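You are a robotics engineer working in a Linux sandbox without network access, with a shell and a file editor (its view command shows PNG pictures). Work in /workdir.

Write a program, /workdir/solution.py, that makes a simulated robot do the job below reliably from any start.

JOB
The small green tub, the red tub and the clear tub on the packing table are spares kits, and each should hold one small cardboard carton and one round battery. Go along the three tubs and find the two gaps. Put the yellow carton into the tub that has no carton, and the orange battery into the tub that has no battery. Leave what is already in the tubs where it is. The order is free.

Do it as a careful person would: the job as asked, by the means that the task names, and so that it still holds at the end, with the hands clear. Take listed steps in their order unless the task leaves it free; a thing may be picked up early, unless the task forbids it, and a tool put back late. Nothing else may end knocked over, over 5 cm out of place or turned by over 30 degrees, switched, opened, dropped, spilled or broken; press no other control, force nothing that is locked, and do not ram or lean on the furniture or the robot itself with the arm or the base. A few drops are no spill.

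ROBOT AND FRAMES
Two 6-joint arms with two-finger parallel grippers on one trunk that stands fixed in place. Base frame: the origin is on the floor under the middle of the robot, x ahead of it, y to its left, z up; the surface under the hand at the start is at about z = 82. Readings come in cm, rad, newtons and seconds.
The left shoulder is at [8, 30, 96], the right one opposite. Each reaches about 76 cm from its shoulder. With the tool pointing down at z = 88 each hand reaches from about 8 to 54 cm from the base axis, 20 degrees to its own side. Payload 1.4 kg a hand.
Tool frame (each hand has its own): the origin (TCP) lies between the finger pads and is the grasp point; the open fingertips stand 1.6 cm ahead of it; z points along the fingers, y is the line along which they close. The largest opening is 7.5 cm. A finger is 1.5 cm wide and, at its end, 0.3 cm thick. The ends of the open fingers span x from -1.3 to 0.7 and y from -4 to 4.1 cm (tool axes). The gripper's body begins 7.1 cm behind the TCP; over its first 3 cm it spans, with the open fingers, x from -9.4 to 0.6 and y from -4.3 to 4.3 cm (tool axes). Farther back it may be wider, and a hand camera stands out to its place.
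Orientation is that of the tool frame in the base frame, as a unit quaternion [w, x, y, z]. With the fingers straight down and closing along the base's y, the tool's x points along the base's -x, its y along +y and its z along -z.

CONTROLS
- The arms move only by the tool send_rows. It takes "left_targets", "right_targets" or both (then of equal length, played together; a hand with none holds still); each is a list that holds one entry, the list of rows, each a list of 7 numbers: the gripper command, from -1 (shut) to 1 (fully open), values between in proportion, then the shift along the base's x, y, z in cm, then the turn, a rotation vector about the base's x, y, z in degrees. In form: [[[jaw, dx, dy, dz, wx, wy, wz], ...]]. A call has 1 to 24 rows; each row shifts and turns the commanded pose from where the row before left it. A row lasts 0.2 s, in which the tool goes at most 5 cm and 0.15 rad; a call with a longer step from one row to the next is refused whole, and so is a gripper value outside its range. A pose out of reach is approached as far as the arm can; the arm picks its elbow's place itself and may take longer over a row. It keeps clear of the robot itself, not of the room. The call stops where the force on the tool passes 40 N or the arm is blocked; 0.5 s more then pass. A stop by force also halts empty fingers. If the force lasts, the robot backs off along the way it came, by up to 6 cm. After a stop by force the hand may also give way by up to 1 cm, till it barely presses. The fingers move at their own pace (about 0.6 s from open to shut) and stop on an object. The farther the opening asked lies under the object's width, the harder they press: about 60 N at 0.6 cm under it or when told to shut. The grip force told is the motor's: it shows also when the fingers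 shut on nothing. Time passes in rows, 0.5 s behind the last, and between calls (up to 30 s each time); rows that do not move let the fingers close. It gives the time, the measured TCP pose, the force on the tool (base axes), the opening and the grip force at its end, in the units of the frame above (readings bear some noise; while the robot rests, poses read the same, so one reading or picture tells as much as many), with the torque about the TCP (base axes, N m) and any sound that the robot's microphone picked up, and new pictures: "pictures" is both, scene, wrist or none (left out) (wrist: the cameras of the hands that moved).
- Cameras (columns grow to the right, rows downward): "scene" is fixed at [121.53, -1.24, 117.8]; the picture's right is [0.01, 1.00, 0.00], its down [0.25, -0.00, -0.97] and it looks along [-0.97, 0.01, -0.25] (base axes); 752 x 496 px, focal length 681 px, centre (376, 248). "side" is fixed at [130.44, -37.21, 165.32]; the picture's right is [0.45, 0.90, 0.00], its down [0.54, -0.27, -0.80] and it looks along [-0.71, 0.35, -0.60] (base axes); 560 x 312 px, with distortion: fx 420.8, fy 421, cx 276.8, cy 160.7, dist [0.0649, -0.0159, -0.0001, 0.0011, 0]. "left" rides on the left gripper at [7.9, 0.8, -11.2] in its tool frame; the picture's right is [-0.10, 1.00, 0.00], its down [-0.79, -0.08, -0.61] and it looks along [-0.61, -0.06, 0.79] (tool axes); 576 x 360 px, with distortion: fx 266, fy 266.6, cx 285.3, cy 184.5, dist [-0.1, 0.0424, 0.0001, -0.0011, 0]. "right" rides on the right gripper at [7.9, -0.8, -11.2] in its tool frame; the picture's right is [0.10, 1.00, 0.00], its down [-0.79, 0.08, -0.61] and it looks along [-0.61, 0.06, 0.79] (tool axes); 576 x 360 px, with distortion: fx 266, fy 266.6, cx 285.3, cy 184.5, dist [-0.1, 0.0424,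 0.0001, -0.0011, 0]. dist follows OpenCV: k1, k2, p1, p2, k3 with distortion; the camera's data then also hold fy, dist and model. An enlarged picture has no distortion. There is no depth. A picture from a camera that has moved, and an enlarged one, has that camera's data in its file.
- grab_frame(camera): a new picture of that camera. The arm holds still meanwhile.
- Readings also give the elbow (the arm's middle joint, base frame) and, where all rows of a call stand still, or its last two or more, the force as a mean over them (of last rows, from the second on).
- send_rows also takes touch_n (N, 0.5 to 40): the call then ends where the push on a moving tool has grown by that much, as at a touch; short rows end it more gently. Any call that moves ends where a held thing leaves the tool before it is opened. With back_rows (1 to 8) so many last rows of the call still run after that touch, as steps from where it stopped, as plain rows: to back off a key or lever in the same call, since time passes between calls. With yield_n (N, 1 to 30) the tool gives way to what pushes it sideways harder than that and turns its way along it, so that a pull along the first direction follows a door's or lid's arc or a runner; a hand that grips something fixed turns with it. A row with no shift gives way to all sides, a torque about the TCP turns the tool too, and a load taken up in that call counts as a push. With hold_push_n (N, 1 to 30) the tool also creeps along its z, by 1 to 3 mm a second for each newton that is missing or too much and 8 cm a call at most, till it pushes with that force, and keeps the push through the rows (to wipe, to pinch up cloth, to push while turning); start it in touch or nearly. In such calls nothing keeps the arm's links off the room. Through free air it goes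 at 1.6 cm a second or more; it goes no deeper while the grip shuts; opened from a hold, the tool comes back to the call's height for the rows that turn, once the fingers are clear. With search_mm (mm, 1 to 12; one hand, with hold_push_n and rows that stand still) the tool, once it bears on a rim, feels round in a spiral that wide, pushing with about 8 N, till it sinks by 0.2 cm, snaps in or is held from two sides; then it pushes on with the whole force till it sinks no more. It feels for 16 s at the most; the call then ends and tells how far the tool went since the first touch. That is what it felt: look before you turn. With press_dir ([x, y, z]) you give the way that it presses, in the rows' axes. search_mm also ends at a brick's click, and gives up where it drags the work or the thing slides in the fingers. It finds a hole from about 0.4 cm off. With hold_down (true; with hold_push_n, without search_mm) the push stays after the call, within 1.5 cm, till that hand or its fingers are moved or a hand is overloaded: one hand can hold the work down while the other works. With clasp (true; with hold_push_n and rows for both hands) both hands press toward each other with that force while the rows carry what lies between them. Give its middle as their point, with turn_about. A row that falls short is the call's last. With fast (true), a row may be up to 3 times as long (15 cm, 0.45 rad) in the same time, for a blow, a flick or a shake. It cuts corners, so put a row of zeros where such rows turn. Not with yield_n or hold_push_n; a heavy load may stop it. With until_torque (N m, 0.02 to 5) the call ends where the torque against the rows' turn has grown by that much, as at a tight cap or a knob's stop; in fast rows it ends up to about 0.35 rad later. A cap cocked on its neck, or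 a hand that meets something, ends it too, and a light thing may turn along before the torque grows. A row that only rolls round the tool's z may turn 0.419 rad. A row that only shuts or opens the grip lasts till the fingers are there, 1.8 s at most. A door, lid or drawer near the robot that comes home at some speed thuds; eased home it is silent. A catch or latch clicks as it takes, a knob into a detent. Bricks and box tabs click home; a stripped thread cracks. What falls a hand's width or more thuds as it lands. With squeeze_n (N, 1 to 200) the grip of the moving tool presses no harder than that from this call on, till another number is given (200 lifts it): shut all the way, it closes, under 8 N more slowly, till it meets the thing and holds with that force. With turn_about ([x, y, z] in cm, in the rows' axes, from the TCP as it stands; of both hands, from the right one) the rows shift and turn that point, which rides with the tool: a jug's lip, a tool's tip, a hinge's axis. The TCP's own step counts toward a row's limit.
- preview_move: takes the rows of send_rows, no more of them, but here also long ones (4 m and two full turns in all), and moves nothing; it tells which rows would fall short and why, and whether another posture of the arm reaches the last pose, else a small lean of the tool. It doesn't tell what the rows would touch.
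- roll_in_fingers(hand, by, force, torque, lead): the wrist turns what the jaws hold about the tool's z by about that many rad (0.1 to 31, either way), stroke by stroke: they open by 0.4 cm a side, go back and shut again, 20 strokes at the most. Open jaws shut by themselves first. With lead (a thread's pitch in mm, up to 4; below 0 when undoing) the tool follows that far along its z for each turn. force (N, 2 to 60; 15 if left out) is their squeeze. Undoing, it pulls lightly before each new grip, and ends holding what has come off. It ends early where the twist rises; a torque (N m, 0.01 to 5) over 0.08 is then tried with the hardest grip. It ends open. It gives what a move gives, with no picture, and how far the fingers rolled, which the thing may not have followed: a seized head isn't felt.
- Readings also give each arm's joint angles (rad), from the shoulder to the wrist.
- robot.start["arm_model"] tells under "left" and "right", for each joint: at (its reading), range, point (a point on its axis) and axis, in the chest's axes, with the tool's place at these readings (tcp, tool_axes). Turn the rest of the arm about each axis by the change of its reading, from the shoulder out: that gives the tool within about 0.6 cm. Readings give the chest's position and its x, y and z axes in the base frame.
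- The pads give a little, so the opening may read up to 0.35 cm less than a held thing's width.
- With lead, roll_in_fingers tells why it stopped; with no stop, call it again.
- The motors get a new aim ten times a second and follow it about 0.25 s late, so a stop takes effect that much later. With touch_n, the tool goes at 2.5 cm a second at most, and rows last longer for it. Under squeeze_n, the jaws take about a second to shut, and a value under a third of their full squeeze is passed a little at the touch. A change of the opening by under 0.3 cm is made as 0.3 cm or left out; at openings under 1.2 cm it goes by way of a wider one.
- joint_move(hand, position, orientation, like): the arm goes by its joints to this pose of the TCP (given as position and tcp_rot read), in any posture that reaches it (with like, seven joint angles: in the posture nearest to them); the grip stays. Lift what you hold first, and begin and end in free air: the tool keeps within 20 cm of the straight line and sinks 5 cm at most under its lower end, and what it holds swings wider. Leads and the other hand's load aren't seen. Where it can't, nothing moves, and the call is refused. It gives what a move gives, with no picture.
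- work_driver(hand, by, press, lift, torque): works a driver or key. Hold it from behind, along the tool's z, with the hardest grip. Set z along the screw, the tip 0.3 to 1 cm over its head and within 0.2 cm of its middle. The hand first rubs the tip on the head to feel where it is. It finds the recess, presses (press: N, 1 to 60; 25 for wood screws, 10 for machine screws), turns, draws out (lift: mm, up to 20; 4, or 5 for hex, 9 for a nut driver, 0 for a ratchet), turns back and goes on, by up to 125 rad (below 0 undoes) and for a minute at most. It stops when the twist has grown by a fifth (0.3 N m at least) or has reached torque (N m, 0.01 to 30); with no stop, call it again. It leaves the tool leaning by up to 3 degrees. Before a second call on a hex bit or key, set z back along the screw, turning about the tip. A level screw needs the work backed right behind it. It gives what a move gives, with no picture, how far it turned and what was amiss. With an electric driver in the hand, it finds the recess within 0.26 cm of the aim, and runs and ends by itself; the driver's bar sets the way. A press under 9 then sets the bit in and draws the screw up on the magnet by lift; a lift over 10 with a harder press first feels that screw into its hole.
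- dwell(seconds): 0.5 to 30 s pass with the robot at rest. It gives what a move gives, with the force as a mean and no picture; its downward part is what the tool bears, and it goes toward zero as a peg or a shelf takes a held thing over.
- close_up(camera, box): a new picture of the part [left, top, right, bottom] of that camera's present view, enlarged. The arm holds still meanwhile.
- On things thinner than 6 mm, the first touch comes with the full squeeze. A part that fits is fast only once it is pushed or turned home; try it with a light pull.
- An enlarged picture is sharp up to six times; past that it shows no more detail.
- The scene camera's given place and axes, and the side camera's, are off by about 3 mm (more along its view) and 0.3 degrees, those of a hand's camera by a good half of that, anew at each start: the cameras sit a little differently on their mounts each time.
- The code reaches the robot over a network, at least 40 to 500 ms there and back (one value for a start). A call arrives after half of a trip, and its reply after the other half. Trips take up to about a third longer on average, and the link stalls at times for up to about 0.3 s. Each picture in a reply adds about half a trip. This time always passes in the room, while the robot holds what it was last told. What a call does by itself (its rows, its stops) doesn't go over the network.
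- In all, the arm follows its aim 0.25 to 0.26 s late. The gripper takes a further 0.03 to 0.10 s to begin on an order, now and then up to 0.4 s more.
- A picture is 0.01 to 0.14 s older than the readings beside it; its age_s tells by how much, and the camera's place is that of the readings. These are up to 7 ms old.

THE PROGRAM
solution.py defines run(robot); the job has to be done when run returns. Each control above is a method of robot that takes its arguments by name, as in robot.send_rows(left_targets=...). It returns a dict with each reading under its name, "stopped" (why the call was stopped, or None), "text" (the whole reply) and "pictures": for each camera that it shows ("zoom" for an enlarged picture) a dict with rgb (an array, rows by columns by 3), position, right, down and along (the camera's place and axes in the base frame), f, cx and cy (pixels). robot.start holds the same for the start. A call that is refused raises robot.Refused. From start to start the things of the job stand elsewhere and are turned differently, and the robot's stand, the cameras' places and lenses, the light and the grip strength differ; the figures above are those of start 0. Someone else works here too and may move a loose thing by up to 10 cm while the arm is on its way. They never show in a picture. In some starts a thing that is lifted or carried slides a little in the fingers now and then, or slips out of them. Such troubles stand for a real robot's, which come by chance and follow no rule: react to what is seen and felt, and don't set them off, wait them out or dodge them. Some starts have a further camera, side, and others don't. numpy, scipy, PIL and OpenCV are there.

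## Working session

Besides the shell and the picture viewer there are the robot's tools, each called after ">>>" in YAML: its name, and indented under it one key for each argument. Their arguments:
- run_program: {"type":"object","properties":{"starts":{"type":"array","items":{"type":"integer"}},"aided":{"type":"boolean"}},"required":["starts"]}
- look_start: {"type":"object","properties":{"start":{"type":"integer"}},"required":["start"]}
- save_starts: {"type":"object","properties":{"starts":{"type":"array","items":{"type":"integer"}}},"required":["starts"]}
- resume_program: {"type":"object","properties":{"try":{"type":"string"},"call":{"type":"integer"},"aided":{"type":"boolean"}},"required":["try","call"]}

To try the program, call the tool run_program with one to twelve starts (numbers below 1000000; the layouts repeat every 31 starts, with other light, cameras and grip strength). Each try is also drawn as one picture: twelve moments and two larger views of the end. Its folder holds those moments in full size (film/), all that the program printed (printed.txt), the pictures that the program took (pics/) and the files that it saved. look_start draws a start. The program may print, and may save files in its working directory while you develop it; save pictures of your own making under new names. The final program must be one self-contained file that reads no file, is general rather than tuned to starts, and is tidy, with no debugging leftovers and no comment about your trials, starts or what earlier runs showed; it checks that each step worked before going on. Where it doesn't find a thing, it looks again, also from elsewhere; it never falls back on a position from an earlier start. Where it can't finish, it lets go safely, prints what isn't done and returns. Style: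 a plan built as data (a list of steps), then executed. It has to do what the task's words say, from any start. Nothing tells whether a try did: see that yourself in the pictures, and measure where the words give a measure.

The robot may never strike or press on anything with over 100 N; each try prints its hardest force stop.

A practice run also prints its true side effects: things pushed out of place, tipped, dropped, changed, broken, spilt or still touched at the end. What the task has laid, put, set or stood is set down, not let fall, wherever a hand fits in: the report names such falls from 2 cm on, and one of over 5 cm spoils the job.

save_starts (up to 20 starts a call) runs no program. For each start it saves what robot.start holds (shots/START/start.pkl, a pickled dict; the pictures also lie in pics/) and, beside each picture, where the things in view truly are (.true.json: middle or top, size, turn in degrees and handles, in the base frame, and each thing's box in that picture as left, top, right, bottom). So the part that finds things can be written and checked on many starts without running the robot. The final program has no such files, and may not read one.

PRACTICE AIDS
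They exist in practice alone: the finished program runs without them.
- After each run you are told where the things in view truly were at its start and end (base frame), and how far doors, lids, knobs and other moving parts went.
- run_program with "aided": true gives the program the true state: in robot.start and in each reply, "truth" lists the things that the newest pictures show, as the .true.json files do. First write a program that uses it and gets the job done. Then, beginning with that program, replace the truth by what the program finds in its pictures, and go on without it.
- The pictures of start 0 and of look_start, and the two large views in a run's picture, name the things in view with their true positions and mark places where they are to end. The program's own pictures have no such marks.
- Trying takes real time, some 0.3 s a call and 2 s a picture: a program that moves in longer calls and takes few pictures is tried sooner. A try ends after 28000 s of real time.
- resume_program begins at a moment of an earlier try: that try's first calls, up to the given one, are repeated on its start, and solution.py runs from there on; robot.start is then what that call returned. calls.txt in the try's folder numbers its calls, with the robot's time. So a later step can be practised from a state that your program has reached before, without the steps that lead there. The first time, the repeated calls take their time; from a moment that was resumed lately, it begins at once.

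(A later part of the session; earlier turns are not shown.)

```bash
cd /workdir; cat src/p2_plan.py; cat src/p4_arm.py
```

```text
# ---------------------------------------------------------------- choosing a grasp and a place to set down

CLUTTER = TABLE + 6.0
HOVER = 4.5
RELEASE_GAP = 0.8
TIP_HEIGHT = {"carton": 0.65, "battery": 0.05}


def minimise(cost, low, high, first=None, count=400, rounds=7):
    """Cross-entropy search within bounds; `first` is a guess to stay near where it is good enough."""
    random = np.random.default_rng(0)
    low, high = np.array(low, float), np.array(high, float)
    pool = random.uniform(low, high, (4 * count, len(low)))
    if first is not None:
        pool = first + (high - low) * random.normal(0, 0.04, (count, len(low)))
        pool[0] = first
    for _ in range(rounds):
        pool = np.clip(pool, low, high)
        costs = cost(pool)
        elite = pool[np.argsort(costs)[:count // 16]]
        parents, a, b = (elite[random.integers(len(elite), size=count)] for _ in range(3))
        jitter = (high - low) * random.normal(0, 0.01, parents.shape)
        pool = np.r_[elite, parents + random.uniform(0, 0.9, (count, 1)) * (a - b) + jitter]
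    return elite[0], float(costs.min())


def hand_cost(arm, tool, opening, things, wanted):
    """Penalty for tool poses near a joint limit, near the things, or low over ground that is not known."""
    slack = np.minimum(arm.slack(tool), arm.slack(shift(0, 0, HOVER) @ tool) + 0.3)
    cost = 3 * beyond(1.5 - slack) ** 2 + 60 * beyond(0.7 - slack)
    fit = slack > -1.0
    if fit.any():
        shape = hand_points(opening)
        points = carry(tool[fit], shape)
        room = clearance(points, things, 0.1 * beyond(norm(shape) - 5))
        lowest = points[:, norm(shape) > 7.0, 2].min(-1)
        cost[fit] += (6 * beyond(wanted - room) ** 2 + 30 * beyond(0.25 - room)
                      + 0.5 * beyond(CLUTTER + 1.5 - lowest) ** 2 + 6 * beyond(CLUTTER - lowest))
    return cost + 100 * ~fit


@dataclass
class Grasp:
    """Ways to pinch an item across its width: offset along it, lean along it, lean across it, opening."""
    item: Thing
    flip: int

    @property
    def bounds(self):
        reach, width = self.item.size[0] / 2 - 1.2, self.item.size[1]
        return [-reach, -0.35, -0.4, width + 1.0], [reach, 0.75, 0.4, width + 2.2]

    def poses(self, values):
        """The tool at the pinch, and the item in the tool frame once the pads have aligned it."""
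        along, lean, side, _ = np.moveaxis(values, -1, 0)
        _, width, height = self.item.size
        corner = 0.7 * np.abs(np.sin(lean)) + (width / 2 + 0.3) * np.abs(np.sin(side))
        rise = (TIP_HEIGHT[self.item.kind] + corner - height / 2) / np.cos(side)
        pinch = shift(along + 0 * rise, 0, rise) @ turn(1, -lean) @ DOWN @ shift(*-FINGERTIP)
        flip = turn(2, np.pi * self.flip)
        return self.item.pose @ flip @ turn(0, side) @ pinch, np.linalg.inv(flip @ pinch)

    def cost(self, values, arm, things):
        along, lean, side, opening = values.T
        tool, _ = self.poses(values)
        wide = opening > np.mean(self.bounds, 0)[3]
        cost = np.zeros(len(values))
        for part, bound in zip((~wide, wide), self.bounds):
            if part.any():
                cost[part] = hand_cost(arm, tool[part], bound[3], things, 0.8)
        side_weight = 25 if self.item.kind == "battery" else 12
        return cost + 0.6 * ~wide + side_weight * side ** 2 + 1.0 * lean ** 2 + 0.15 * along ** 2


@dataclass
class Berth:
    """Ways to let an item go in a tub: x, y and yaw in the tub's frame, pitch, roll, gap to the floor."""
    item: Thing
    tub: Thing

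    @property
    def bounds(self):
        x, y = self.tub.size[:2] / 2 - self.item.size[1] / 2 - TUB_WALL
        roll = 0.8 if self.item.kind == "battery" else 0.55
        return [-x, -y, -4.2, -0.8, -roll, 0.1], [x, y, 4.2, 0.8, roll, 3.0]

    def poses(self, values):
        """The item as it is let go, and as it then comes to lie."""
        x, y, yaw, pitch, roll, gap = np.moveaxis(values, -1, 0)
        length, _, height = self.item.size
        tilt = turn(1, pitch) @ turn(0, roll)
        depth = -carry(tilt, self.item.skin())[..., 2].min(-1)
        frame = self.tub.pose @ shift(x, y, TUB_FLOOR - self.tub.size[2] / 2) @ turn(2, yaw)
        topple = -np.sign(pitch) * length / 2 * (1 - np.cos(pitch)) - height / 2 * np.sin(pitch)
        return frame @ shift(0, 0, depth + gap) @ tilt, frame @ shift(topple, 0, height / 2)

    def cost(self, values, held, arm, things):
        _, _, _, pitch, roll, gap = values.T
        release, rest = self.poses(values)
        skin = self.item.skin(6)
        room = np.minimum(clearance(carry(release, skin), things), clearance(carry(rest, skin), things))
        room = np.minimum(room, -self.tub.outside(carry(rest, skin)).max(-1) - TUB_WALL)
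        fall = release[:, 2, 3] - rest[:, 2, 3]
        tool = release @ np.linalg.inv(held)
        return (hand_cost(arm, tool, self.item.size[1] + RELEASE_GAP, things, 0.9)
                + 5 * beyond(1.2 - room) ** 2 + 30 * beyond(0.3 - room)
                + 0.8 * fall ** 2 + 8 * beyond(fall - 1.4) + 1.0 * gap + 0.5 * (pitch ** 2 + roll ** 2))


def best_of(problems):
    """Search each (cost, bounds, label) briefly, the most promising ones further; returns cost, values, label."""
    results = [(None, None, problem) for problem in problems]
    for keep, rounds in ((6, 6), (3, 12), (1, 20)):
        results = [(*minimise(problem[0], *problem[1], values, rounds=rounds), problem) for values, _, problem in results]
        results = sorted(results, key=lambda result: result[1])[:keep]
    values, cost, problem = results[0]
    return cost, values, problem[2]


def sectors(bounds, column):
    """The bounds, split into four overlapping ranges of the yaw in that column."""
    for yaw in np.pi / 2 * np.arange(-2, 2):
        part = np.array(bounds, float)
        part[:, column] = yaw - 1.0, yaw + 1.0
        yield part


def plan_transfer(arms, item, tub, things):
    """The arm, grasp and berth that together leave the most room: cost, arm, grasp, and the values of both."""
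    berth, problems = Berth(item, tub), []
    for arm, flip in itertools.product(arms, (0, 1)):
        def cost(values, arm=arm, grasp=Grasp(item, flip)):
            held = grasp.poses(values[:, :4])[1]
            return grasp.cost(values[:, :4], arm, things) + berth.cost(values[:, 4:], held, arm, things)

        problems += [(cost, part, (arm, flip)) for part in sectors(np.c_[Grasp(item, flip).bounds, berth.bounds], 6)]
    total, values, (arm, flip) = best_of(problems)
    return total, arm, Grasp(item, flip), values[:4], values[4:]


# ---------------------------------------------------------------- moving an arm

SQUEEZE = 20


class Arm(Chain):
    """One arm. Goals are true poses; `state` is how the true tool lies off its reading, as last seen."""

    def __init__(self, robot, side):
        super().__init__(robot.start["arm_model"][side], np.array(robot.start["chest position"]))
        self.robot, self.side = robot, side
        self.state = np.zeros(6)
        self.note(robot.start)
        self.command, self.jaw = self.reading, FULL_OPENING
        self.item, self.held = None, None

    def note(self, reply):
        w, x, y, z = reply[f"{self.side}_tcp_rot"]
        self.reading = shift(*reply[f"{self.side}_position"])
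        self.reading[:3, :3] = Rotation.from_quat([x, y, z, w]).as_matrix()
        self.opening = reply[f"{self.side}_opening"]

    @property
    def tool(self):
        return nudge(self.reading, self.state)

    def slack(self, pose):
        return super().slack(nudge(pose, -self.state))

    def within_reach(self, pose):
        """The pose in motor terms, drawn toward the shoulder as far as it has to be."""
        inward = (self.root - pose[:3, 3])[:2] / norm((self.root - pose[:3, 3])[:2])
        drawn = shift(*np.outer(inward, np.arange(0, 12, 0.1)), 0) @ pose
        slack = super().slack(drawn)
        return drawn[np.argmax(slack >= min(0.25, slack.max()))]

    def send(self, poses, pace, **options):
        """Command the poses in turn, in rows of at most `pace` cm."""
        rows = []
        for pose in poses:
            change = difference(pose, self.command)
            count = int(max(norm(change[:3]) / pace, norm(change[3:]) / 0.12)) + 1
            rows += [[2 * self.jaw / FULL_OPENING - 1, *change[:3] / count, *np.degrees(change[3:]) / count]] * count
            self.command = pose
        for first in range(0, len(rows), 24):
            reply = self.robot.send_rows(**{f"{self.side}_targets": [rows[first:first + 24]]}, **options)
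            self.note(reply)
            if reply["stopped"]:
                self.command = self.reading
                raise Trouble(reply["stopped"])

    def slide(self, goal, pace=0.8):
        """Go straight to the goal, keeping the lead that the soft joints need."""
        change = difference(nudge(goal, -self.state), self.reading)
        self.send([self.within_reach(nudge(self.command, change))], pace)

    def travel(self, goal, things):
        """Go to the goal by the joints, as low as the things and the unknown clutter allow."""
        goal = self.within_reach(nudge(goal, -self.state))
        ends = self.posture(np.array([self.command, goal]))[0]
        count = int(max(norm(difference(goal, self.command)[:3]) / 2.5, np.abs(ends[1] - ends[0]).max() / 0.12)) + 2
        level = self.pose(np.linspace(*ends, count))
        level[:, 2, 3] = np.linspace(self.command[2, 3], goal[2, 3], count)
        shape = hand_points(self.jaw)
        if self.item:
            shape = np.r_[shape, carry(self.held, self.item.skin(6))]
        for height in np.arange(CLUTTER - 1, CLUTTER + 12):
            path = shift(0, 0, beyond(height - level[:, 2, 3])) @ level
            points = carry(nudge(path, self.state), shape)
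            if points[..., 2].min() > CLUTTER - 0.3 and clearance(points, things).min() > 1.8:
                break
        self.send([self.within_reach(pose) for pose in path] + [goal], 3.0)

    def set_jaw(self, opening, rows=3):
        self.jaw = float(np.clip(opening, 0, FULL_OPENING))
        self.send([self.command] * rows, 1.0, squeeze_n=SQUEEZE)

    def viewpoint(self, target, distance=22.0):
        """A tool pose from which the hand's camera sees the target ahead of the fingertips, as steeply as can be."""
        azimuth = np.arctan2(*(target - self.root)[1::-1])
        tilt = np.radians(np.arange(0, 60, 2.0))
        poses = shift(*target) @ turn(2, azimuth) @ turn(1, -tilt) @ DOWN @ shift(-2.0, 0, -distance + 4)
        return poses[np.argmax(self.slack(poses) > 1.5)]
```

```bash
cd /workdir; cat src/p3a_view.py; cat src/p3b_find.py
```

```text
# ---------------------------------------------------------------- pictures

WOOD = np.array([0.33, -0.35])
WORK_AREA = grid(np.linspace(42, 70, 30), np.linspace(-20, 32, 50), (TABLE,))
# Range of hue in degrees and least saturation, both in the plane of log(red / green) and log(blue / green).
PAINTS = (("yellow", -100, -63, 0.75), ("yellow", -102, -72, 0.35), ("orange", -66, -33, 0.85),
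          ("red", -27, 25, 0.65), ("green", -200, -105, 0.22), ("blue", 40, 158, 0.25))


def ramp(value, width):
    return np.clip(0.5 + value / width, 0, 1)


def sample(image, pixels):
    """The image's values at an array of (column, row) pairs with at least two leading axes."""
    flat = pixels.astype(np.float32).reshape(-1, pixels.shape[-2], 2)
    values = cv2.remap(image, flat, None, cv2.INTER_LINEAR)
    return values.reshape(pixels.shape[:-1] + image.shape[2:])


def fill_patches(values):
    """Fill the convex hull of each large patch, so that a label on a tub counts as the tub."""
    mask = cv2.morphologyEx((values > 0.5).astype(np.uint8), cv2.MORPH_OPEN, np.ones((3, 3), np.uint8))
    filled = np.zeros_like(mask)
    for contour in cv2.findContours(mask, cv2.RETR_EXTERNAL, cv2.CHAIN_APPROX_SIMPLE)[0]:
        cv2.fillConvexPoly(filled, cv2.convexHull(contour), 1)
    return np.maximum(values, cv2.erode(filled, np.ones((3, 3), np.uint8)))


@dataclass(eq=False)
class Stand:
    """What holds a fixed camera; `state` is how it truly lies off its reading."""
    reading: np.ndarray
    state: np.ndarray


class View:
    """A picture without distortion, its camera, and how much each pixel looks like each colour."""

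    def __init__(self, picture, arm=None):
        self.lens = np.array([[picture["f"], 0, picture["cx"]],
                              [0, picture.get("fy", picture["f"]), picture["cy"]], [0, 0, 1]], float)
        rgb = np.ascontiguousarray(picture["rgb"][..., :3])
        if picture.get("dist") is not None:
            rgb = cv2.undistort(rgb, self.lens, np.array(picture["dist"], float))
        self.rgb = rgb.astype(np.float32)
        camera = np.eye(4)
        camera[:3] = np.transpose([picture[key] for key in ("right", "down", "along", "position")])
        self.holder = arm or Stand(camera, np.zeros(6))
        self.mount = np.linalg.inv(self.holder.reading) @ camera
        self.open = np.zeros(rgb.shape[:2], np.float32)
        self.open[2:-2, 2:-2] = 1
        if arm:
            fingers = finger_points(arm.opening, FINGER_Z, 2)
            for part in (*fingers, grid((-9.5, 0.8), (-4.4, 4.4), (-5.5, -9.0))):
                self.open *= 1 - self.stencil(carry(arm.tool, part), 3)
        self.maps = self.classify()

    @property
    def camera(self):
        return nudge(self.holder.reading, self.holder.state) @ self.mount

    def project(self, points):
        rays = carry(np.linalg.inv(self.camera), points) @ self.lens.T
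        return rays[..., :2] / np.maximum(rays[..., 2:], 0.5)

    def cast(self, pixels, height):
        """Where the pixels' rays reach the height, or two metres off if they do not."""
        camera = self.camera
        rays = np.c_[pixels, np.ones(len(pixels))] @ np.linalg.inv(self.lens).T @ camera[:3, :3].T
        return camera[:3, 3] + rays * np.minimum((camera[2, 3] - height) / np.maximum(-rays[:, 2:], 1e-3), 200)

    def stencil(self, points, grow=0):
        """A mask of the convex hull of the points, widened by some pixels."""
        mask = np.zeros(self.open.shape, np.uint8)
        if carry(np.linalg.inv(self.camera), points)[:, 2].min() > 0.5:
            hull = cv2.convexHull(np.clip(self.project(points), -5000, 5000).round().astype(np.int32))
            cv2.fillConvexPoly(mask, hull, 1)
            cv2.polylines(mask, [hull], True, 1, max(1, 2 * grow))
        return mask

    def window(self, thing, others):
        """Where the thing could show: not behind the hand, nor behind a wall or carton that stands above it."""
        window, level = self.open.copy(), thing.place[2]
        for other in others:
            if other.name != thing.name and other.kind not in ("clear tub", "battery"):
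                corners = carry(other.pose, other.skin()).reshape(4, 2, 3)
                corners[..., 2] = np.maximum(corners[..., 2], level)
                parts = ([0, 1], [1, 3], [3, 2], [2, 0]) if other.is_tub else ([0, 1, 2, 3],)
                for part in parts * bool(corners[..., 2].max() > level + 1.6):
                    window *= 1 - self.stencil(corners[part].reshape(-1, 3), 2)
        return window

    def classify(self):
        logs = np.log(cv2.GaussianBlur(self.rgb, (0, 0), 0.7) + 6)
        chroma = logs[..., [0, 2]] - logs[..., 1:2]
        pixels = self.project(WORK_AREA)[None]
        seen = sample(chroma, pixels)[sample(self.open, pixels) > 0.9]
        wood = seen[norm(seen - WOOD) < 0.25]
        if len(wood) > 20:
            chroma += (WOOD - np.median(wood, 0)).astype(np.float32)
        saturation = np.hypot(chroma[..., 0], chroma[..., 1])
        hue = np.degrees(np.arctan2(chroma[..., 1], chroma[..., 0]))
        lit = ramp(self.rgb.max(-1) - 22, 12)
        maps = {"clear": ramp(chroma[..., 1] - chroma[..., 0] + WOOD[0] - WOOD[1] - 0.15, 0.25)
                * ramp(0.45 - saturation, 0.2)}
        for colour, low, high, least in PAINTS:
            off = np.abs((hue - (low + high) / 2 + 180) % 360 - 180)
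            painted = ramp((high - low) / 2 - off, 6) * ramp(saturation - least, 0.25) * lit
            maps[colour] = np.maximum(maps.get(colour, 0), painted)
        maps["green tub"] = fill_patches(maps["green"])
        maps["green"] = np.maximum(maps["green"], ramp(-chroma.sum(-1) - 0.15, 0.12) * ramp(0.45 - saturation, 0.1))
        return {colour: cv2.morphologyEx(values.astype(np.float32), cv2.MORPH_CLOSE, np.ones((3, 3), np.uint8))
                for colour, values in maps.items()}

    def patches(self, colour, height, window, areas):
        """Places at this height where a patch of the colour has an area within the range, and those areas."""
        mask = (self.maps[colour] * window > 0.5).astype(np.uint8)
        mask = cv2.morphologyEx(mask, cv2.MORPH_CLOSE, np.ones((5, 5), np.uint8))
        _, _, boxes, centres = cv2.connectedComponentsWithStats(mask)
        places, counts = self.cast(centres[1:], height), boxes[1:, cv2.CC_STAT_AREA]
        sizes = counts * (carry(np.linalg.inv(self.camera), places)[:, 2] / self.lens[0, 0]) ** 2
        fit = ((sizes > areas[0]) & (sizes < areas[1]) & (counts > 20)
               & (np.abs(places[:, 0] - 58) < 28) & (np.abs(places[:, 1]) < 50))
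        return sorted(zip(places[fit], sizes[fit]), key=lambda patch: -patch[1])[:5]


# ---------------------------------------------------------------- finding things by their outlines

CAP_LENGTH = 1.5
PATCH_AREAS = {"carton": (7, 60), "battery": (0.9, 10), "green tub": (30, 300), "red tub": (30, 350)}
CORNERS = {"carton": (0.0, 0.0), "green tub": (0.35, 0.0), "red tub": (0.3, 0.0), "clear tub": (1.5, 1.5)}


class Outline:
    """Points along the edges of a convex solid of one colour; a face toward `covered` never shows."""

    def __init__(self, corners, colour, covered=(0, 0, 0)):
        self.colour, self.thickness = colour, np.ptp(corners, axis=0).min()
        hull, spacing = ConvexHull(corners), max(np.ptp(corners[:, 0]) / 12, 0.45)
        planes = np.where(hull.equations[:, :3] @ np.array(covered)[:, None] > 0.9, (0, 0, 0, -1), hull.equations)
        rows = []
        for face, side in itertools.product(range(len(planes)), range(3)):
            other = hull.neighbors[face, side]
            apex, a, b = corners[np.roll(hull.simplices[face], -side)]
            if other > face and not np.allclose(planes[face], planes[other], atol=1e-3):
                if dot(np.cross(b - a, apex - a), hull.equations[face, :3]) < 0:
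                    a, b = b, a
                count = max(1, round(norm(b - a) / spacing))
                rows += [(a + (b - a) * (i + 0.5) / count, (b - a) / count, planes[face], planes[other])
                         for i in range(count)]
        self.points, self.steps, self.left, self.right = (np.array(column, np.float32) for column in zip(*rows))

    def draw(self, view, poses):
        """For each pose and point: pixel, outward normal, pixels of outline that it stands for, pixels per cm."""
        relative = np.linalg.inv(view.camera) @ poses
        eye = np.linalg.inv(relative)[..., 3].astype(np.float32)
        facing = (eye @ self.left.T > 0).astype(np.float32) - (eye @ self.right.T > 0)
        relative[..., :3, :] = view.lens @ relative[..., :3, :]
        rays, ahead = (carry(relative.astype(np.float32), p) for p in (self.points, self.points + self.steps))
        depth = np.maximum(rays[..., 2:], 1.0)
        pixels = rays[..., :2] / depth
        tangent = ahead[..., :2] / np.maximum(ahead[..., 2:], 1.0) - pixels
        length = np.hypot(tangent[..., 0], tangent[..., 1]) + 1e-6
        normals = np.stack([-tangent[..., 1], tangent[..., 0]], -1) * (facing / length)[..., None]
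        return pixels, normals, np.abs(facing) * length, float(view.lens[0, 0]) / depth


@functools.cache
def outlines(kind, colour):
    """The coloured parts of a thing: a battery has a body and, at its +x end, a bare metal cap."""
    length, width, height = SIZES[kind]
    if kind == "battery":
        skin, seam = Thing(kind, colour, np.eye(4)).skin(), length / 2 - CAP_LENGTH
        return [Outline(np.minimum(skin, (seam, width, height)), colour, (1, 0, 0)),
                Outline(np.maximum(skin, (seam, -width, -height)), "clear", (-1, 0, 0))]
    cut, taper = CORNERS[kind]
    corners = [((length / 2 - inset - dx) * sx, (width / 2 - inset - dy) * sy, z)
               for z, inset in ((-height / 2, taper), (height / 2, 0))
               for dx, dy in ((cut, 0), (0, cut)) for sx, sy in grid((-1, 1), (-1, 1))]
    return [Outline(np.array(corners), kind if kind == "green tub" else colour)]


def likeness(view, thing, poses, window):
    """For each pose: how well the outline within the window has the colour inside and not outside; its share there."""
    scores, shares = [], []
    for part in outlines(thing.kind, thing.colour):
        pixels, normals, length, scale = part.draw(view, poses)
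        shown, agreed = sample(window, pixels) * length, 0
        for depth in (0.04, 0.15, 0.35):
            step = normals * (scale * float(depth * part.thickness) + 1.0)
            inside, outside = (sample(view.maps[part.colour], pixels + sign * step) for sign in (-1, 1))
            agreed += dot(shown, inside - outside) / 3
        scores.append(agreed / (0.9 * shown.sum(-1) + 0.1 * length.sum(-1) + 5))
        shares.append(shown.sum(-1) / (length.sum(-1) + 1e-6))
    return scores[0] + 0.3 * sum(scores[1:]), shares[0]


@dataclass
class Match:
    """A thing laid over a picture, how like the picture it is there, and the share of its outline in view."""
    thing: Thing
    score: float = 0.0
    share: float = 0.0


def best_match(view, thing, window, poses, spread, caution):
    """The best of poses(offsets) for offsets within `spread`; `caution` is the price of going all that way."""
    def cost(offsets):
        return (offsets / spread) ** 2 @ caution - likeness(view, thing, poses(offsets), window)[0]

    pose = poses(minimise(cost, -spread, spread, count=200, rounds=8)[0][None])
    score, share = likeness(view, thing, pose, window)
    return Match(Thing(thing.kind, thing.colour, pose[0]), float(score[0]), float(share[0]))


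def match(view, thing, window, centre, spread, caution=0.0):
    """The best match near an x, y and yaw; it may seem a little nearer or farther than the table lets it be."""
    eye = view.camera[:3, 3]

    def poses(offsets):
        x, y, yaw = (centre + offsets[:, :3]).T
        places = np.c_[x, y, 0 * x + thing.place[2]]
        return shift(*(eye + (places - eye) * (1 + offsets[:, 3:])).T) @ turn(2, yaw)

    return best_match(view, thing, window, poses, np.r_[spread, 0.1], np.r_[[caution] * 3, 0.04])


def search(view, thing, window, places, reach):
    """The best match in any direction near any of the places that has enough of the thing in view."""
    spread = np.array([reach, reach, 0.2 + np.pi / (1 if thing.kind == "battery" else 2)])
    found = [match(view, thing, window, np.r_[place[:2], 0], spread) for place in places]
    return max((one for one in found if one.share > 0.5), key=lambda one: one.score, default=Match(thing))


def discover(view, thing, window, near=lambda place: True):
    """The best match on a patch that has the thing's colour and about its size."""
    patches = view.patches(thing.colour, thing.place[2], window, PATCH_AREAS[thing.kind])
    return search(view, thing, window, [place for place, _ in patches if near(place)], 0.3 * thing.size[0])


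def on_table(view, thing, height):
    """Where a thing that seems to lie so would lie with its middle at the given height."""
    eye = view.camera[:3, 3]
    place = eye + (thing.place - eye) * (eye[2] - height) / max(eye[2] - thing.place[2], 1.0)
    return Thing(thing.kind, thing.colour, shift(*place[:2], height) @ turn(2, heading(thing.pose)))


def edge_targets(view, thing, window, leeway):
    """Points of the thing's outline, their normals, where the picture shows them, and how clearly."""
    found = []
    for part in outlines(thing.kind, thing.colour):
        pixels, normals, length, scale = (value[0] for value in part.draw(view, thing.pose[None]))
        reach = round(float(np.clip(leeway * np.median(scale) * min(part.thickness, 4), 3, 25)))
        offsets = np.arange(-reach - 3, reach + 3.1, 0.5)
        inner = offsets[6:-6]
        lines = pixels[:, None] + normals[:, None] * offsets[:, None]
        paint, rgb, shown = (sample(image, lines) for image in (view.maps[part.colour], view.rgb, window))
        drop = (paint[:, :-12] + paint[:, 2:-10] - paint[:, 10:-2] - paint[:, 12:]) / 2
        drop *= np.minimum(shown[:, :-12], shown[:, 12:]) * (1 - 0.4 * (inner / reach) ** 2)
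        contrast = rgb[:, :-12] - rgb[:, 12:]
        slope = beyond(dot(rgb[:, 5:-7] - rgb[:, 7:-5], contrast)) / (norm(contrast) + 5)
        near = np.exp(-((inner - inner[drop.argmax(1), None]) / 2.5) ** 2)
        share = (slope * near * beyond(drop)) ** 2 + 1e-9
        targets = pixels + normals * (share @ inner / share.sum(1))[:, None]
        trust = 0.3 if part.colour == "clear" else 0.5 if thing.kind == "battery" else 0.8
        weight = trust * np.sqrt(np.minimum(length / 12, 1)) * ramp(drop.max(1) - 0.45, 0.5)
        found.append([column[weight > 0.02] for column in (part.points, normals, targets, weight)])
    return [np.concatenate(column) for column in zip(*found)]


def refine(view, edges, windows, arrange, mean, covariance):
    """Fit outlines to edges under a Gaussian prior, finding the edges anew; `arrange` poses all by the values."""
    whiten, values = np.linalg.inv(np.linalg.cholesky(covariance)), mean
    for leeway, softness in ((None, 4.0), (0.12, 2.0), (0.05, 1.0)):
        if leeway:
            edges = {thing: edge_targets(view, thing, window, leeway) for thing, window in windows.items()}

        def residuals(trial):
            arrange(trial)
            misses = [weight * np.arcsinh(dot(view.project(carry(thing.pose, points)) - targets, normals) / softness)
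                      for thing, (points, normals, targets, weight) in edges.items()]
            return np.concatenate([softness * np.concatenate(misses), whiten @ (trial - mean)])

        result = least_squares(residuals, values, x_scale=np.sqrt(np.diag(covariance)), max_nfev=10)
        values = result.x
        arrange(values)
    return values, np.linalg.inv(result.jac.T @ result.jac)


def find_in_hand(view, arm):
    """How the item lies in the fingers, where it may have slid and swung; None if the picture does not tell."""
    tool, item = arm.tool, arm.item
    middle = shift(*arm.held[:3, 3])

    def held(values):
        x, y, z, swing = np.moveaxis(values, -1, 0)
        return shift(x, y, z) @ middle @ turn(1, swing) @ np.linalg.inv(middle) @ arm.held

    spread = np.array([0.3 * item.size[0], 0.3, 0.3 * item.size[0], 0.9])
    found = best_match(view, item, view.open, lambda values: tool @ held(values), spread, np.full(4, 0.08))
    if found.score < 0.4:
        return None

    def arrange(values):
        item.pose = tool @ held(values)

    edges = {item: edge_targets(view, found.thing, view.open, 0.2)}
    refine(view, edges, {item: view.open}, arrange, np.zeros(4), np.diag(spread / 2.5) ** 2)
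    return np.linalg.inv(tool) @ item.pose
```

```bash
cd /workdir; cat src/p3c_scene.py; cat aided.py
```

```text
# ---------------------------------------------------------------- what is known of the table

TUBS = ("green tub", "red tub", "clear tub")
ITEMS = {"carton": "yellow", "battery": "orange"}
STOCK = (("carton", "blue"), ("battery", "blue"), ("battery", "green"))
ARM_DOUBT = np.repeat([0.45, 0.04], 3)
NEW_DOUBT = np.array([5.0, 5.0, 1.0])
CREEP = np.array([0.15, 0.15, 0.02])


class Belief:
    """One Gaussian over the `state` of all its members."""

    def __init__(self):
        self.members, self.covariance = [], np.zeros((0, 0))

    def rows(self, members):
        owners = [member for member in self.members for _ in member.state]
        return np.array([row for member in members for row, owner in enumerate(owners) if owner is member], int)

    def block(self, members):
        return self.covariance[np.ix_(self.rows(members), self.rows(members))]

    def add(self, member, doubt):
        self.members.append(member)
        self.covariance = block_diag(self.covariance, np.diag(doubt ** 2))

    def drop(self, member):
        others = [other for other in self.members if other is not member]
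        self.covariance, self.members = self.block(others), others

    def loosen(self, member, doubt, kept=1.0):
        """Keep only a part of what is known of the member, and add some doubt."""
        rows, scale = self.rows([member]), np.ones(len(self.covariance))
        scale[rows] = kept
        member.state = member.state * kept
        self.covariance *= np.outer(scale, scale)
        self.covariance[rows, rows] += doubt ** 2

    def update(self, members, change, covariance):
        """The members have moved by `change` and have this covariance now; the others follow."""
        before = self.block(members)
        gain = self.covariance[:, self.rows(members)] @ np.linalg.inv(before)
        for other in self.members:
            if other not in members:
                other.state = other.state + gain[self.rows([other])] @ change
        self.covariance = self.covariance + gain @ (covariance - before) @ gain.T
        self.covariance = (self.covariance + self.covariance.T) / 2


class Scene(Belief):
    """The things on the table and the errors of both arms, kept up to date from pictures."""

    def __init__(self, arms):
        super().__init__()
        self.last_look = {arm: arm.reading for arm in arms}
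        self.scores = {}
        for arm in arms:
            self.add(arm, ARM_DOUBT)

    @property
    def things(self):
        return [member for member in self.members if isinstance(member, Thing)]

    def find(self, name):
        return next((thing for thing in self.things if thing.name == name), None)

    def contents(self, tub):
        return [thing for thing in self.things if not thing.is_tub and tub.holds(thing)]

    def absorb(self, view):
        """Take in a hand camera's picture; returns the things seen in it."""
        arm = view.holder
        change = difference(arm.reading, self.last_look[arm])
        kept = np.exp(-(1 + norm(change[:3]) + 15 * norm(change[3:])) / np.repeat([45, 250], 3))
        self.loosen(arm, ARM_DOUBT * np.sqrt(1 - kept ** 2), kept)
        self.last_look[arm] = arm.reading
        for _ in range(3):
            expected, count = arm.state, len(self.members)
            arm.state = self.align(view)
            seen = self.fit(view, self.sight(view), expected)
            if len(self.members) <= count or norm(arm.state[3:] - expected[3:]) < 0.02:
                return seen
        return seen

    def align(self, view):
        """The arm's error that best lays the known things over the picture, all of them together."""
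        arm, marks = view.holder, [thing for thing in self.things if (thing.kind, thing.colour) not in STOCK]
        marks = [thing for thing in marks if likeness(view, thing, thing.pose[None], view.open)[1] > 0.05]
        spread = np.linalg.cholesky(self.block([arm]) + np.diag(0.25 * ARM_DOUBT) ** 2)

        def cost(values):
            moved = arm.tool @ np.linalg.inv(nudge(arm.reading, arm.state + values @ spread.T))
            found = [likeness(view, thing, moved @ thing.pose, view.open) for thing in marks]
            return 0.012 * dot(values, values) - sum(score * np.sqrt(share) for score, share in found)

        return arm.state + spread @ minimise(cost, [-2.8] * 6, [2.8] * 6, count=250, rounds=9)[0] * bool(marks)

    def sight(self, view):
        """Each thing that shows in the picture, with a copy of it that lies where it seems to."""
        seen = {}
        for kind, colour in [(tub, tub.split()[0]) for tub in TUBS[:2]] + list(ITEMS.items()):
            if not (view.holder.item and view.holder.item.kind == kind):
                self.follow(view, seen, Thing(kind, colour, lying(kind, 0, 0, 0)))
        for thing in self.things:
            if thing.colour == "clear" or (thing.kind, thing.colour) in STOCK:
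                near = self.track(view, seen, thing)
                if near.score > 0.5 and near.share > 0.35:
                    seen[thing] = near.thing
        return seen

    def window(self, view, seen, thing):
        return view.window(thing, [seen.get(other, other) for other in self.things])

    def track(self, view, seen, thing):
        """The best match near where the thing is believed to be."""
        spread = np.sqrt(np.diag(self.block([thing]))) + (0.6, 0.6, 0.08)
        return match(view, thing, self.window(view, seen, thing), thing.state, np.minimum(spread, 2), 0.06)

    def follow(self, view, seen, model):
        """Find a thing that there is only one of: where it was, or else wherever it has been moved."""
        known, best = self.find(model.name), Match(model)
        near = self.track(view, seen, known) if known else best
        if near.score < 0.8:
            best = discover(view, model, self.window(view, seen, model),
                            lambda place: not known or near.share > 0.7 or norm(place - known.place) < 14)
        if best.score > max(0.55, near.score + 0.15):
            seen[self.enter(view, best, [known] if known else [])] = best.thing
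        elif near.score > 0.45 and near.share > 0.2:
            seen[known] = near.thing
        elif near.score < 0.2 and near.share > 0.7:
            self.drop(known)

    def enter(self, view, found, replaced):
        for old in replaced:
            self.drop(old)
        thing = on_table(view, found.thing, TABLE + found.thing.size[2] / 2)
        self.add(thing, NEW_DOUBT)
        self.scores[thing] = found.score
        return thing

    def fit(self, view, seen, expected):
        """Refine the things seen and the arm's error together."""
        arm = view.holder
        for thing in self.things:
            self.loosen(thing, CREEP)
        sightings = {thing: edge_targets(view, copy, self.window(view, seen, thing), 0.2) for thing, copy in seen.items()}
        windows = {thing: self.window(view, seen, thing) for thing in seen}
        arm.state = expected
        if seen:
            members = [arm, *seen]
            mean = np.concatenate([member.state for member in members])

            def arrange(values):
                arm.state = values[:6].copy()
                for thing, state in zip(seen, values[6:].reshape(-1, 3)):
                    thing.state = state

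            values, covariance = refine(view, sightings, windows, arrange, mean, self.block(members))
            self.update(members, values - mean, covariance)
        for thing in self.things:
            if not thing.is_tub:
                inside = any(tub.holds(thing) for tub in self.things if tub.is_tub)
                thing.pose = lying(thing.kind, *thing.state, TABLE + TUB_FLOOR * inside)
        return list(seen)

    def seek_clear_tub(self, view):
        """The clear tub is a pale shape of its size round something blue or green; keep the likeliest one."""
        model = Thing("clear tub", "clear", lying("clear tub", 0, 0, 0))
        window, tubs = view.window(model, self.things), [thing for thing in self.things if thing.is_tub]
        patches = [patch for colour in ("blue", "green") for patch in view.patches(colour, TABLE + 2, window, (1.5, 45))
                   if all(tub.outside(patch[0]) > 0 for tub in tubs)]
        for place, _ in patches:
            found, known = search(view, model, window, [place], 4.5), self.find("clear tub")
            lain = on_table(view, found.thing, model.place[2])
            enclosed = sum(area for other, area in patches if lain.outside(other) < -1.5)
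            found.score += 0.4 * min(enclosed / 12, 1)
            if enclosed and found.score > (self.scores[known] + 0.05 if known else 0.7):
                self.enter(view, found, [known, *self.contents(known)] if known else [])

    def take_stock(self, view, tub):
        """Find the carton and the battery that a tub held before, each if it has one."""
        floor = carry(tub.pose, (tub.skin() - (0, 0, tub.size[2] / 2)) * (0.95, 0.95, 0.3) - (0, 0, tub.size[2] / 2 - 3))
        inside = view.stencil(floor)
        for kind, colour in STOCK:
            if colour != tub.colour:
                model = Thing(kind, colour, lying(kind, 0, 0, 0, TABLE + TUB_FLOOR))
                window = view.window(model, self.things) * inside
                for other in self.contents(tub):
                    if other.kind != kind:
                        window *= 1 - view.stencil(carry(other.pose, other.skin()), 3)
                found = discover(view, model, window)
                rivals = [thing for thing in self.contents(tub) if thing.kind == kind and thing.colour != ITEMS[kind]]
                if (tub.holds(on_table(view, found.thing, model.place[2]))
                        and found.score > max([0.35] + [self.scores[thing] for thing in rivals])):
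                    self.enter(view, found, rivals)


import sys; sys.path.insert(0,'/workdir')
import numpy as np, pickle, os, time
import core as C, devlib as D
np.set_printoptions(precision=2,suppress=True,linewidth=200)
def run(robot):
    arms=[C.Arm(robot,s) for s in('left','right')]; L,R=arms
    W=D.to_things(robot.start['truth']); log=[];TR={(t['name'],tuple(t['centre'])):t for t in robot.start['truth'] if 'tub' in t['name'] or 'food' in t['name']}
    def snap(a,tag,cam=None):
        r=robot.grab_frame(camera=cam or a.side)
        TR.update({(t['name'],tuple(t['centre'])):t for t in r['truth'] if 'tub' in t['name'] or 'food' in t['name']})
        N=D.to_things(list(TR.values())+r['truth'],False)
        if a.item: N.pop(a.item.kind,None)
        W.update(N)
        log.append(dict(tag=tag,side=a.side,pic=r['pictures'][cam or a.side],reading=a.reading,opening=a.opening,W=pickle.loads(pickle.dumps(W)),held=a.held,item=a.item and a.item.kind,truth=r['truth'],other=[(b.reading,b.opening) for b in arms]))
    moves=[]
    for a in arms:
        def wrap(a=a,f=a.send):
            def send(poses,pace,**k):
                b=a.reading; c=a.command; f(poses,pace,**k); moves.append((a.side,b,c,poses,a.reading,a.item and a.item.kind))
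            a.send=send
        wrap()
    def oth(k): return [v for n,v in W.items() if n!=k]
    def park(a):
        a.travel(C.shift(30,36*np.sign(a.root[1]),96)@C.DOWN,oth(''))
    for c in('scene','side'):
        if c in robot.start['pictures']: log.append(dict(tag='start_'+c,side=None,pic=robot.start['pictures'][c],W=pickle.loads(pickle.dumps(W)),other=[(b.reading,b.opening) for b in arms]))
    try:
      for a,pts in((L,[(46,14),(62,20)]),(R,[(46,-8),(62,-3)])):
        a.jaw=0
        for p in pts:
            a.travel(a.viewpoint(np.r_[p,C.TABLE]),oth('')); snap(a,'survey')
        park(a)
      for k,tub in(('carton','green'),('battery','red')):
        c,a,g,gv,bv=C.plan_transfer(arms,W[k],W[tub],oth(k))
        tool,held=g.poses(gv); a.jaw=max(gv[3],3.4)
        print(k,a.side,c,gv,bv)
        a.travel(C.shift(0,0,C.HOVER+1)@tool,oth('')); a.slide(C.shift(0,0,C.HOVER)@tool); snap(a,'pick_hover')
        moved=C.norm(W[k].place-g.item.place)
        if moved>.3:
            print('MOVED',moved,robot.dwell(seconds=.5)['clock'])
            c,a2,g,gv,bv=C.plan_transfer([a],W[k],W[tub],oth(k));tool,held=g.poses(gv); a.jaw=max(gv[3],3.4)
            a.travel(C.shift(0,0,C.HOVER+1)@tool,oth('')); a.slide(C.shift(0,0,C.HOVER)@tool); snap(a,'pick_hover')
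        for h in(2.5,1,0,0):
            a.slide(C.shift(0,0,h)@tool); pass
            if h==2.5: snap(a,'pick_near')
        if k=='battery':
            a.send([C.shift(0,0,-.9)@a.command],.5); print('  pressed',a.tool[2,3]-tool[2,3]); a.set_jaw(1.9,3); a.send([C.shift(0,0,-.3)@a.command],.5); print('  pressed',a.tool[2,3]-tool[2,3])
        snap(a,'pick_down')
        a.set_jaw(0,6); print('  opening',a.opening)
        a.item,a.held=W[k],held
        a.send([a.within_reach(C.shift(0,0,C.HOVER+1.5)@tool)],1.5); snap(a,'lifted');print('  opening',a.opening)
        b=C.Berth(W[k],W[tub]); rel,_=b.poses(bv); T=rel@np.linalg.inv(held)
        a.travel(C.shift(0,0,C.HOVER+1)@T,oth(k)); a.slide(C.shift(0,0,C.HOVER)@T); snap(a,'place_hover');print('  opening',a.opening)
        for h in(2.5,1,0,0):
            a.slide(C.shift(0,0,h)@T); pass
            if h==2.5: snap(a,'place_near')
        snap(a,'place_down')
        a.set_jaw(W[k].size[1]+C.RELEASE_GAP,4); a.item=a.held=None
        a.slide(C.shift(0,0,C.HOVER+1)@T,1.0); snap(a,'released'); a.jaw=0
        a.travel(a.viewpoint(W[tub].place),oth('')); snap(a,'check')
        park(a)
      snap(a,'end_scene','scene')
    except C.Trouble as e: print('TROUBLE',e)
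    pickle.dump(log,open('log.pkl','wb'))
    pickle.dump(moves,open('moves.pkl','wb'))
```

```bash
cd /workdir; cat devlib.py; cat vlib.py; cat t6.py; cat tplan.py; cat tp2.py; cat mont.py; cat showlog.py
```

```text
import json,glob,pickle,numpy as np
import core as C
def truth_list(s):
    th={}
    for f in glob.glob(f'/workdir/shots/{s%31}/pics/*.true.json'):
        for t in json.load(open(f))['things']: th[(t['name'],tuple(t['centre']))]=t
    return list(th.values())
def to_things(T,complete=True):
    out={}
    def mk(kind,col,t,dy):
        x,y,z=t['centre']; return C.Thing(kind,col,C.shift(x,y,z)@C.turn(2,np.radians(t['yaw']+dy)))
    for t in T:
        n=t['name']
        if n=='finished badge tub': out['green']=mk('green tub','green',t,0); out['green'].pose[2,3]=83.75
        if n=='weak valve tub': out['red']=mk('red tub','red',t,90)
        if n=='food box': out['clear']=mk('clear tub','clear',t,0)
    for t in T:
        n=t['name']
        if n in('valve carton','rechargeable cell'):
            k='carton' if 'carton' in n else 'battery'
            th=mk(k,'blue',t,90); ins=[u for u in('green','red','clear') if u in out and out[u].holds(th)]
            if not ins or (k,ins[0]) in (('carton','green'),('battery','red')): th.colour='yellow' if k=='carton' else 'orange'; out[k]=th
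            else:
                if k=='battery' and ins[0]=='clear': th.colour='green'
                out[ins[0]+'_'+k]=th
    if complete and 'green_battery' not in out and 'green' in out:
        P=out['green'].pose@C.shift(3,0,0)@C.turn(2,np.pi/2); P[2,3]=83.1
        out['green_battery']=C.Thing('battery','blue',P)
    return out
def start(s): return pickle.load(open(f'/workdir/shots/{s}/start.pkl','rb'))
import pickle,glob,numpy as np,core as C,devlib as D,cv2,types
from mont import montage
np.set_printoptions(precision=2,suppress=True,linewidth=200)
RUNS=sorted(r for r in glob.glob('/workdir/runs/00[5-7]_start*') if glob.glob(r+'/log.pkl'))
def load(r): return pickle.load(open(r+'/log.pkl','rb'))
def fake(e,err=None):
    return None if e['side'] is None or e['tag']=='end_scene' else types.SimpleNamespace(reading=e['reading'],opening=e['opening'],error=np.zeros(6) if err is None else err,item=None,held=None)
COL=dict(yellow=(255,255,0),orange=(255,128,0),red=(255,0,0),green=(0,200,0),blue=(0,80,255),clear=(170,170,170))
def classpic(v):
    o=np.zeros_like(v.rgb)
    for c,m in v.maps.items(): o+=m[...,None]*np.array(COL[c],np.float32)
    o[v.open==0]=v.rgb[v.open==0]*.6+(40,0,60)
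    return o.clip(0,255).astype(np.uint8)
def overlay(v,things,col=(255,255,255),im=None):
    if im is None: im=cv2.resize(v.rgb.astype(np.uint8),None,fx=2,fy=2,interpolation=cv2.INTER_CUBIC)
    for t in things:
        for p in C.outlines(t.kind,t.colour):
            px,n,l,_=(x[0] for x in p.draw(v,t.pose[None].copy()))
            for q in px[l>0]:
                if abs(q).max()<2000: cv2.circle(im,tuple((2*q+.5).round().astype(int)),2,col,-1)
    return im
class FA:
    def __init__(s,reading): s.reading=reading; s.state=np.zeros(6); s.opening=0; s.item=s.held=None
    tool=property(lambda s:C.nudge(s.reading,s.state))
def keyof(t,sc):
    if t.is_tub: return t.colour
    if t.colour in('yellow','orange'): return t.kind
    tub=[u for u in sc.things if u.is_tub and u.holds(t)]
    return (tub[0].colour if tub else '?')+'_'+t.kind
def dev(P,Q,kind):
    per=2*np.pi if kind=='battery' else np.pi
    return np.r_[P[:3,3]-Q[:3,3],np.degrees((C.heading(P)-C.heading(Q)+per/2)%per-per/2)]
def report(sc,W,seen=()):
    s=''
    for t in sc.things:
        k=keyof(t,sc)
        if k not in W: s+=f' FALSE:{k}({t.colour}){t.state}'; continue
        d=dev(t.pose,W[k].pose,t.kind); s+=f" {'*' if t in seen else ''}{k[:3] if '_' not in k else k[0]+'_'+k.split('_')[1][0]}:{C.norm(d[:2]):.1f}/{abs(d[3]):.0f}"
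    return s
from vlib import *
import sys,time
O={(o['run'],o['i']):o for o in pickle.load(open('v/err.pkl','rb'))}
show=sys.argv[2:] 
for r in [RUNS[int(i)] for i in sys.argv[1].split(',')]:
    print(r); L=load(r); A={s:FA(C.shift(40,30*g,88)@C.DOWN) for s,g in(('left',1),('right',-1))}; sc=C.Scene(list(A.values())); ims=[]
    for i,e in enumerate(L):
        if not fake(e) or e['tag'] in('place_down','pick_down'): continue
        a=A[e['side']]; a.reading=e['reading']; a.opening=e['opening']; a.item=None; W=dict(e['W'])
        t=time.time(); v=C.View(e['pic'],a)
        if e.get('item'):
            a.item=W.pop(e['item']); v.open*=1-v.stencil(C.carry(a.tool@e['held'],a.item.skin()),8)
            k=sc.find(a.item.name)
            if k: sc.drop(k)
        seen=sc.absorb(v)
        if e['tag']=='survey':
            sc.seek_clear_tub(v)
            if i in(3,5): [sc.take_stock(v,x) for x in sc.things if x.is_tub and (x.colour=='green')==(i==5)]
            seen=sc.absorb(v)
        pass; t=time.time()-t
        o=O.get((r,i)); s=''
        if o and o['sd'][:3].max()<.3:
            T=C.nudge(a.reading,o['err']); G=T@np.linalg.inv(a.tool)
            s='dz%+.1f rot%.1f'%(a.tool[2,3]-T[2,3],57*C.norm(a.state[3:]-o['err'][3:]))
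            class S: things=[C.Thing(x.kind,x.colour,G@x.pose) for x in sc.things]
            s+=report(S,W,[S.things[j] for j,x in enumerate(sc.things) if x in seen])
        else: s='(abs)'+report(sc,W,seen)
        s+=' '+' '.join('%s%.2f'%(keyof(x,sc)[:3],sc.scores[x]) for x in sc.things) if e['tag']=='survey' and 0 else ''
        print('%2d %s %-8s'%(i,e['side'][0],e['tag'][:8]),'%.1fs'%t,s)
        if str(i) in show: ims.append(overlay(v,seen)[:520])
    if ims: montage(ims,2,'v/a.png',.62)
import sys,time,numpy as np,core as C
from devlib import *
np.set_printoptions(precision=2,suppress=True,linewidth=200)
st=start(0)
arms=[C.Chain(st['arm_model'][h],np.array(st['chest position'])) for h in('left','right')]
for a,h in zip(arms,('left','right')):
    from scipy.spatial.transform import Rotation as Ro
    q=st[h+'_tcp_rot'];P=np.eye(4);P[:3,:3]=Ro.from_quat([*q[1:],q[0]]).as_matrix();P[:3,3]=st[h+'_position']
    a.name=h
    P=C.nudge(P,[3,4,2,.2,-.3,.8]); po,sl=a.posture(P); pass
for s in map(int,sys.argv[1:]):
    W=to_things(truth_list(s))
    for k,tub in(('carton','green'),('battery','red')):
        t=time.time(); oth=[v for n,v in W.items() if n!=k and n!='carton']+([W['carton']] if 0 else [])
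        c,arm,g,gv,bv=C.plan_transfer(arms,W[k],W[tub],oth)
        tool,held=g.poses(gv); b=C.Berth(W[k],W[tub]); rel,rest=b.poses(bv); T2=rel@np.linalg.inv(held)
        pts=C.carry(T2,C.hand_points(W[k].size[1]+.8))
        print(s,k[:4],arm.name[0],'c%.1f'%c,'g',gv,'sl%.1f'%arm.slack(tool),'| b',bv,'tilt%.0f'%np.degrees(np.arccos(-T2[2,2])),'roll%.0f'%np.degrees(arm.posture(T2)[0][5]),'sl%.1f'%arm.slack(T2),'hand%.2f'%C.clearance(pts,oth),'obj%.2f'%C.clearance(C.carry(rest,W[k].skin(6)),oth),'fall%.1f'%(rel[2,3]-rest[2,3]),'low%.1f'%pts[C.norm(C.hand_points(2))>7,2].min(),'t%.1f'%(time.time()-t))
import sys,time,numpy as np,core as C
from devlib import *
C.CLUTTER=85.5
np.set_printoptions(precision=2,suppress=True,linewidth=200)
st=start(0)
arms=[C.Chain(st['arm_model'][h],np.array(st['chest position'])) for h in('left','right')]
for a,h in zip(arms,('left','right')):
    from scipy.spatial.transform import Rotation as Ro
    q=st[h+'_tcp_rot'];P=np.eye(4);P[:3,:3]=Ro.from_quat([*q[1:],q[0]]).as_matrix();P[:3,3]=st[h+'_position']
    a.name=h
    P=C.nudge(P,[3,4,2,.2,-.3,.8]); po,sl=a.posture(P); pass
for s in map(int,sys.argv[1:]):
    W=to_things(truth_list(s))
    for k,tub in(('battery','red'),):
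        t=time.time(); oth=[v for n,v in W.items() if n!=k and n!='carton']+([W['carton']] if 0 else [])
        c,arm,g,gv,bv=C.plan_transfer(arms,W[k],W[tub],oth)
        tool,held=g.poses(gv); b=C.Berth(W[k],W[tub]); rel,rest=b.poses(bv); T2=rel@np.linalg.inv(held)
        pts=C.carry(T2,C.hand_points(W[k].size[1]+.8))
        print(s,k[:4],arm.name[0],'c%.1f'%c,'g',gv,'sl%.1f'%arm.slack(tool),'| b',bv,'tilt%.0f'%np.degrees(np.arccos(-T2[2,2])),'roll%.0f'%np.degrees(arm.posture(T2)[0][5]),'sl%.1f'%arm.slack(T2),'hand%.2f'%C.clearance(pts,oth),'obj%.2f'%C.clearance(C.carry(rest,W[k].skin(6)),oth),'fall%.1f'%(rel[2,3]-rest[2,3]),'low%.1f'%pts[C.norm(C.hand_points(2))>7,2].min(),'t%.1f'%(time.time()-t))
import sys,pickle,numpy as np,cv2
def montage(ims,cols,fn,scale=1):
    h=max(i.shape[0] for i in ims);w=max(i.shape[1] for i in ims)
    rows=(len(ims)+cols-1)//cols
    M=np.zeros((rows*h,cols*w,3),np.uint8)
    for k,i in enumerate(ims):
        M[k//cols*h:k//cols*h+i.shape[0],k%cols*w:k%cols*w+i.shape[1]]=i
    if scale!=1: M=cv2.resize(M,None,fx=scale,fy=scale,interpolation=cv2.INTER_AREA if scale<1 else cv2.INTER_CUBIC)
    cv2.imwrite(fn,M[...,::-1])
if __name__=='__main__':
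    cam=sys.argv[1]; ss=[int(a) for a in sys.argv[4:]]
    ims=[]
    for s in ss:
        st=pickle.load(open(f'shots/{s}/start.pkl','rb'))
        im=st['pictures'][cam]['rgb'].copy()
        cv2.putText(im,str(s),(5,25),0,0.9,(255,255,0),2)
        ims.append(im)
    montage(ims,int(sys.argv[2]),sys.argv[3])
import sys,pickle,cv2,numpy as np
from mont import montage
log=pickle.load(open(sys.argv[1]+'/log.pkl','rb'))
ims=[]
for i,e in enumerate(log):
    if e['side'] is None: continue
    im=e['pic']['rgb'][:360,:576].copy(); cv2.putText(im,f"{i} {e['tag']}",(5,350),0,.8,(255,255,0),2); ims.append(im)
montage(ims,4,sys.argv[2],float(sys.argv[3]) if len(sys.argv)>3 else 0.7)
```

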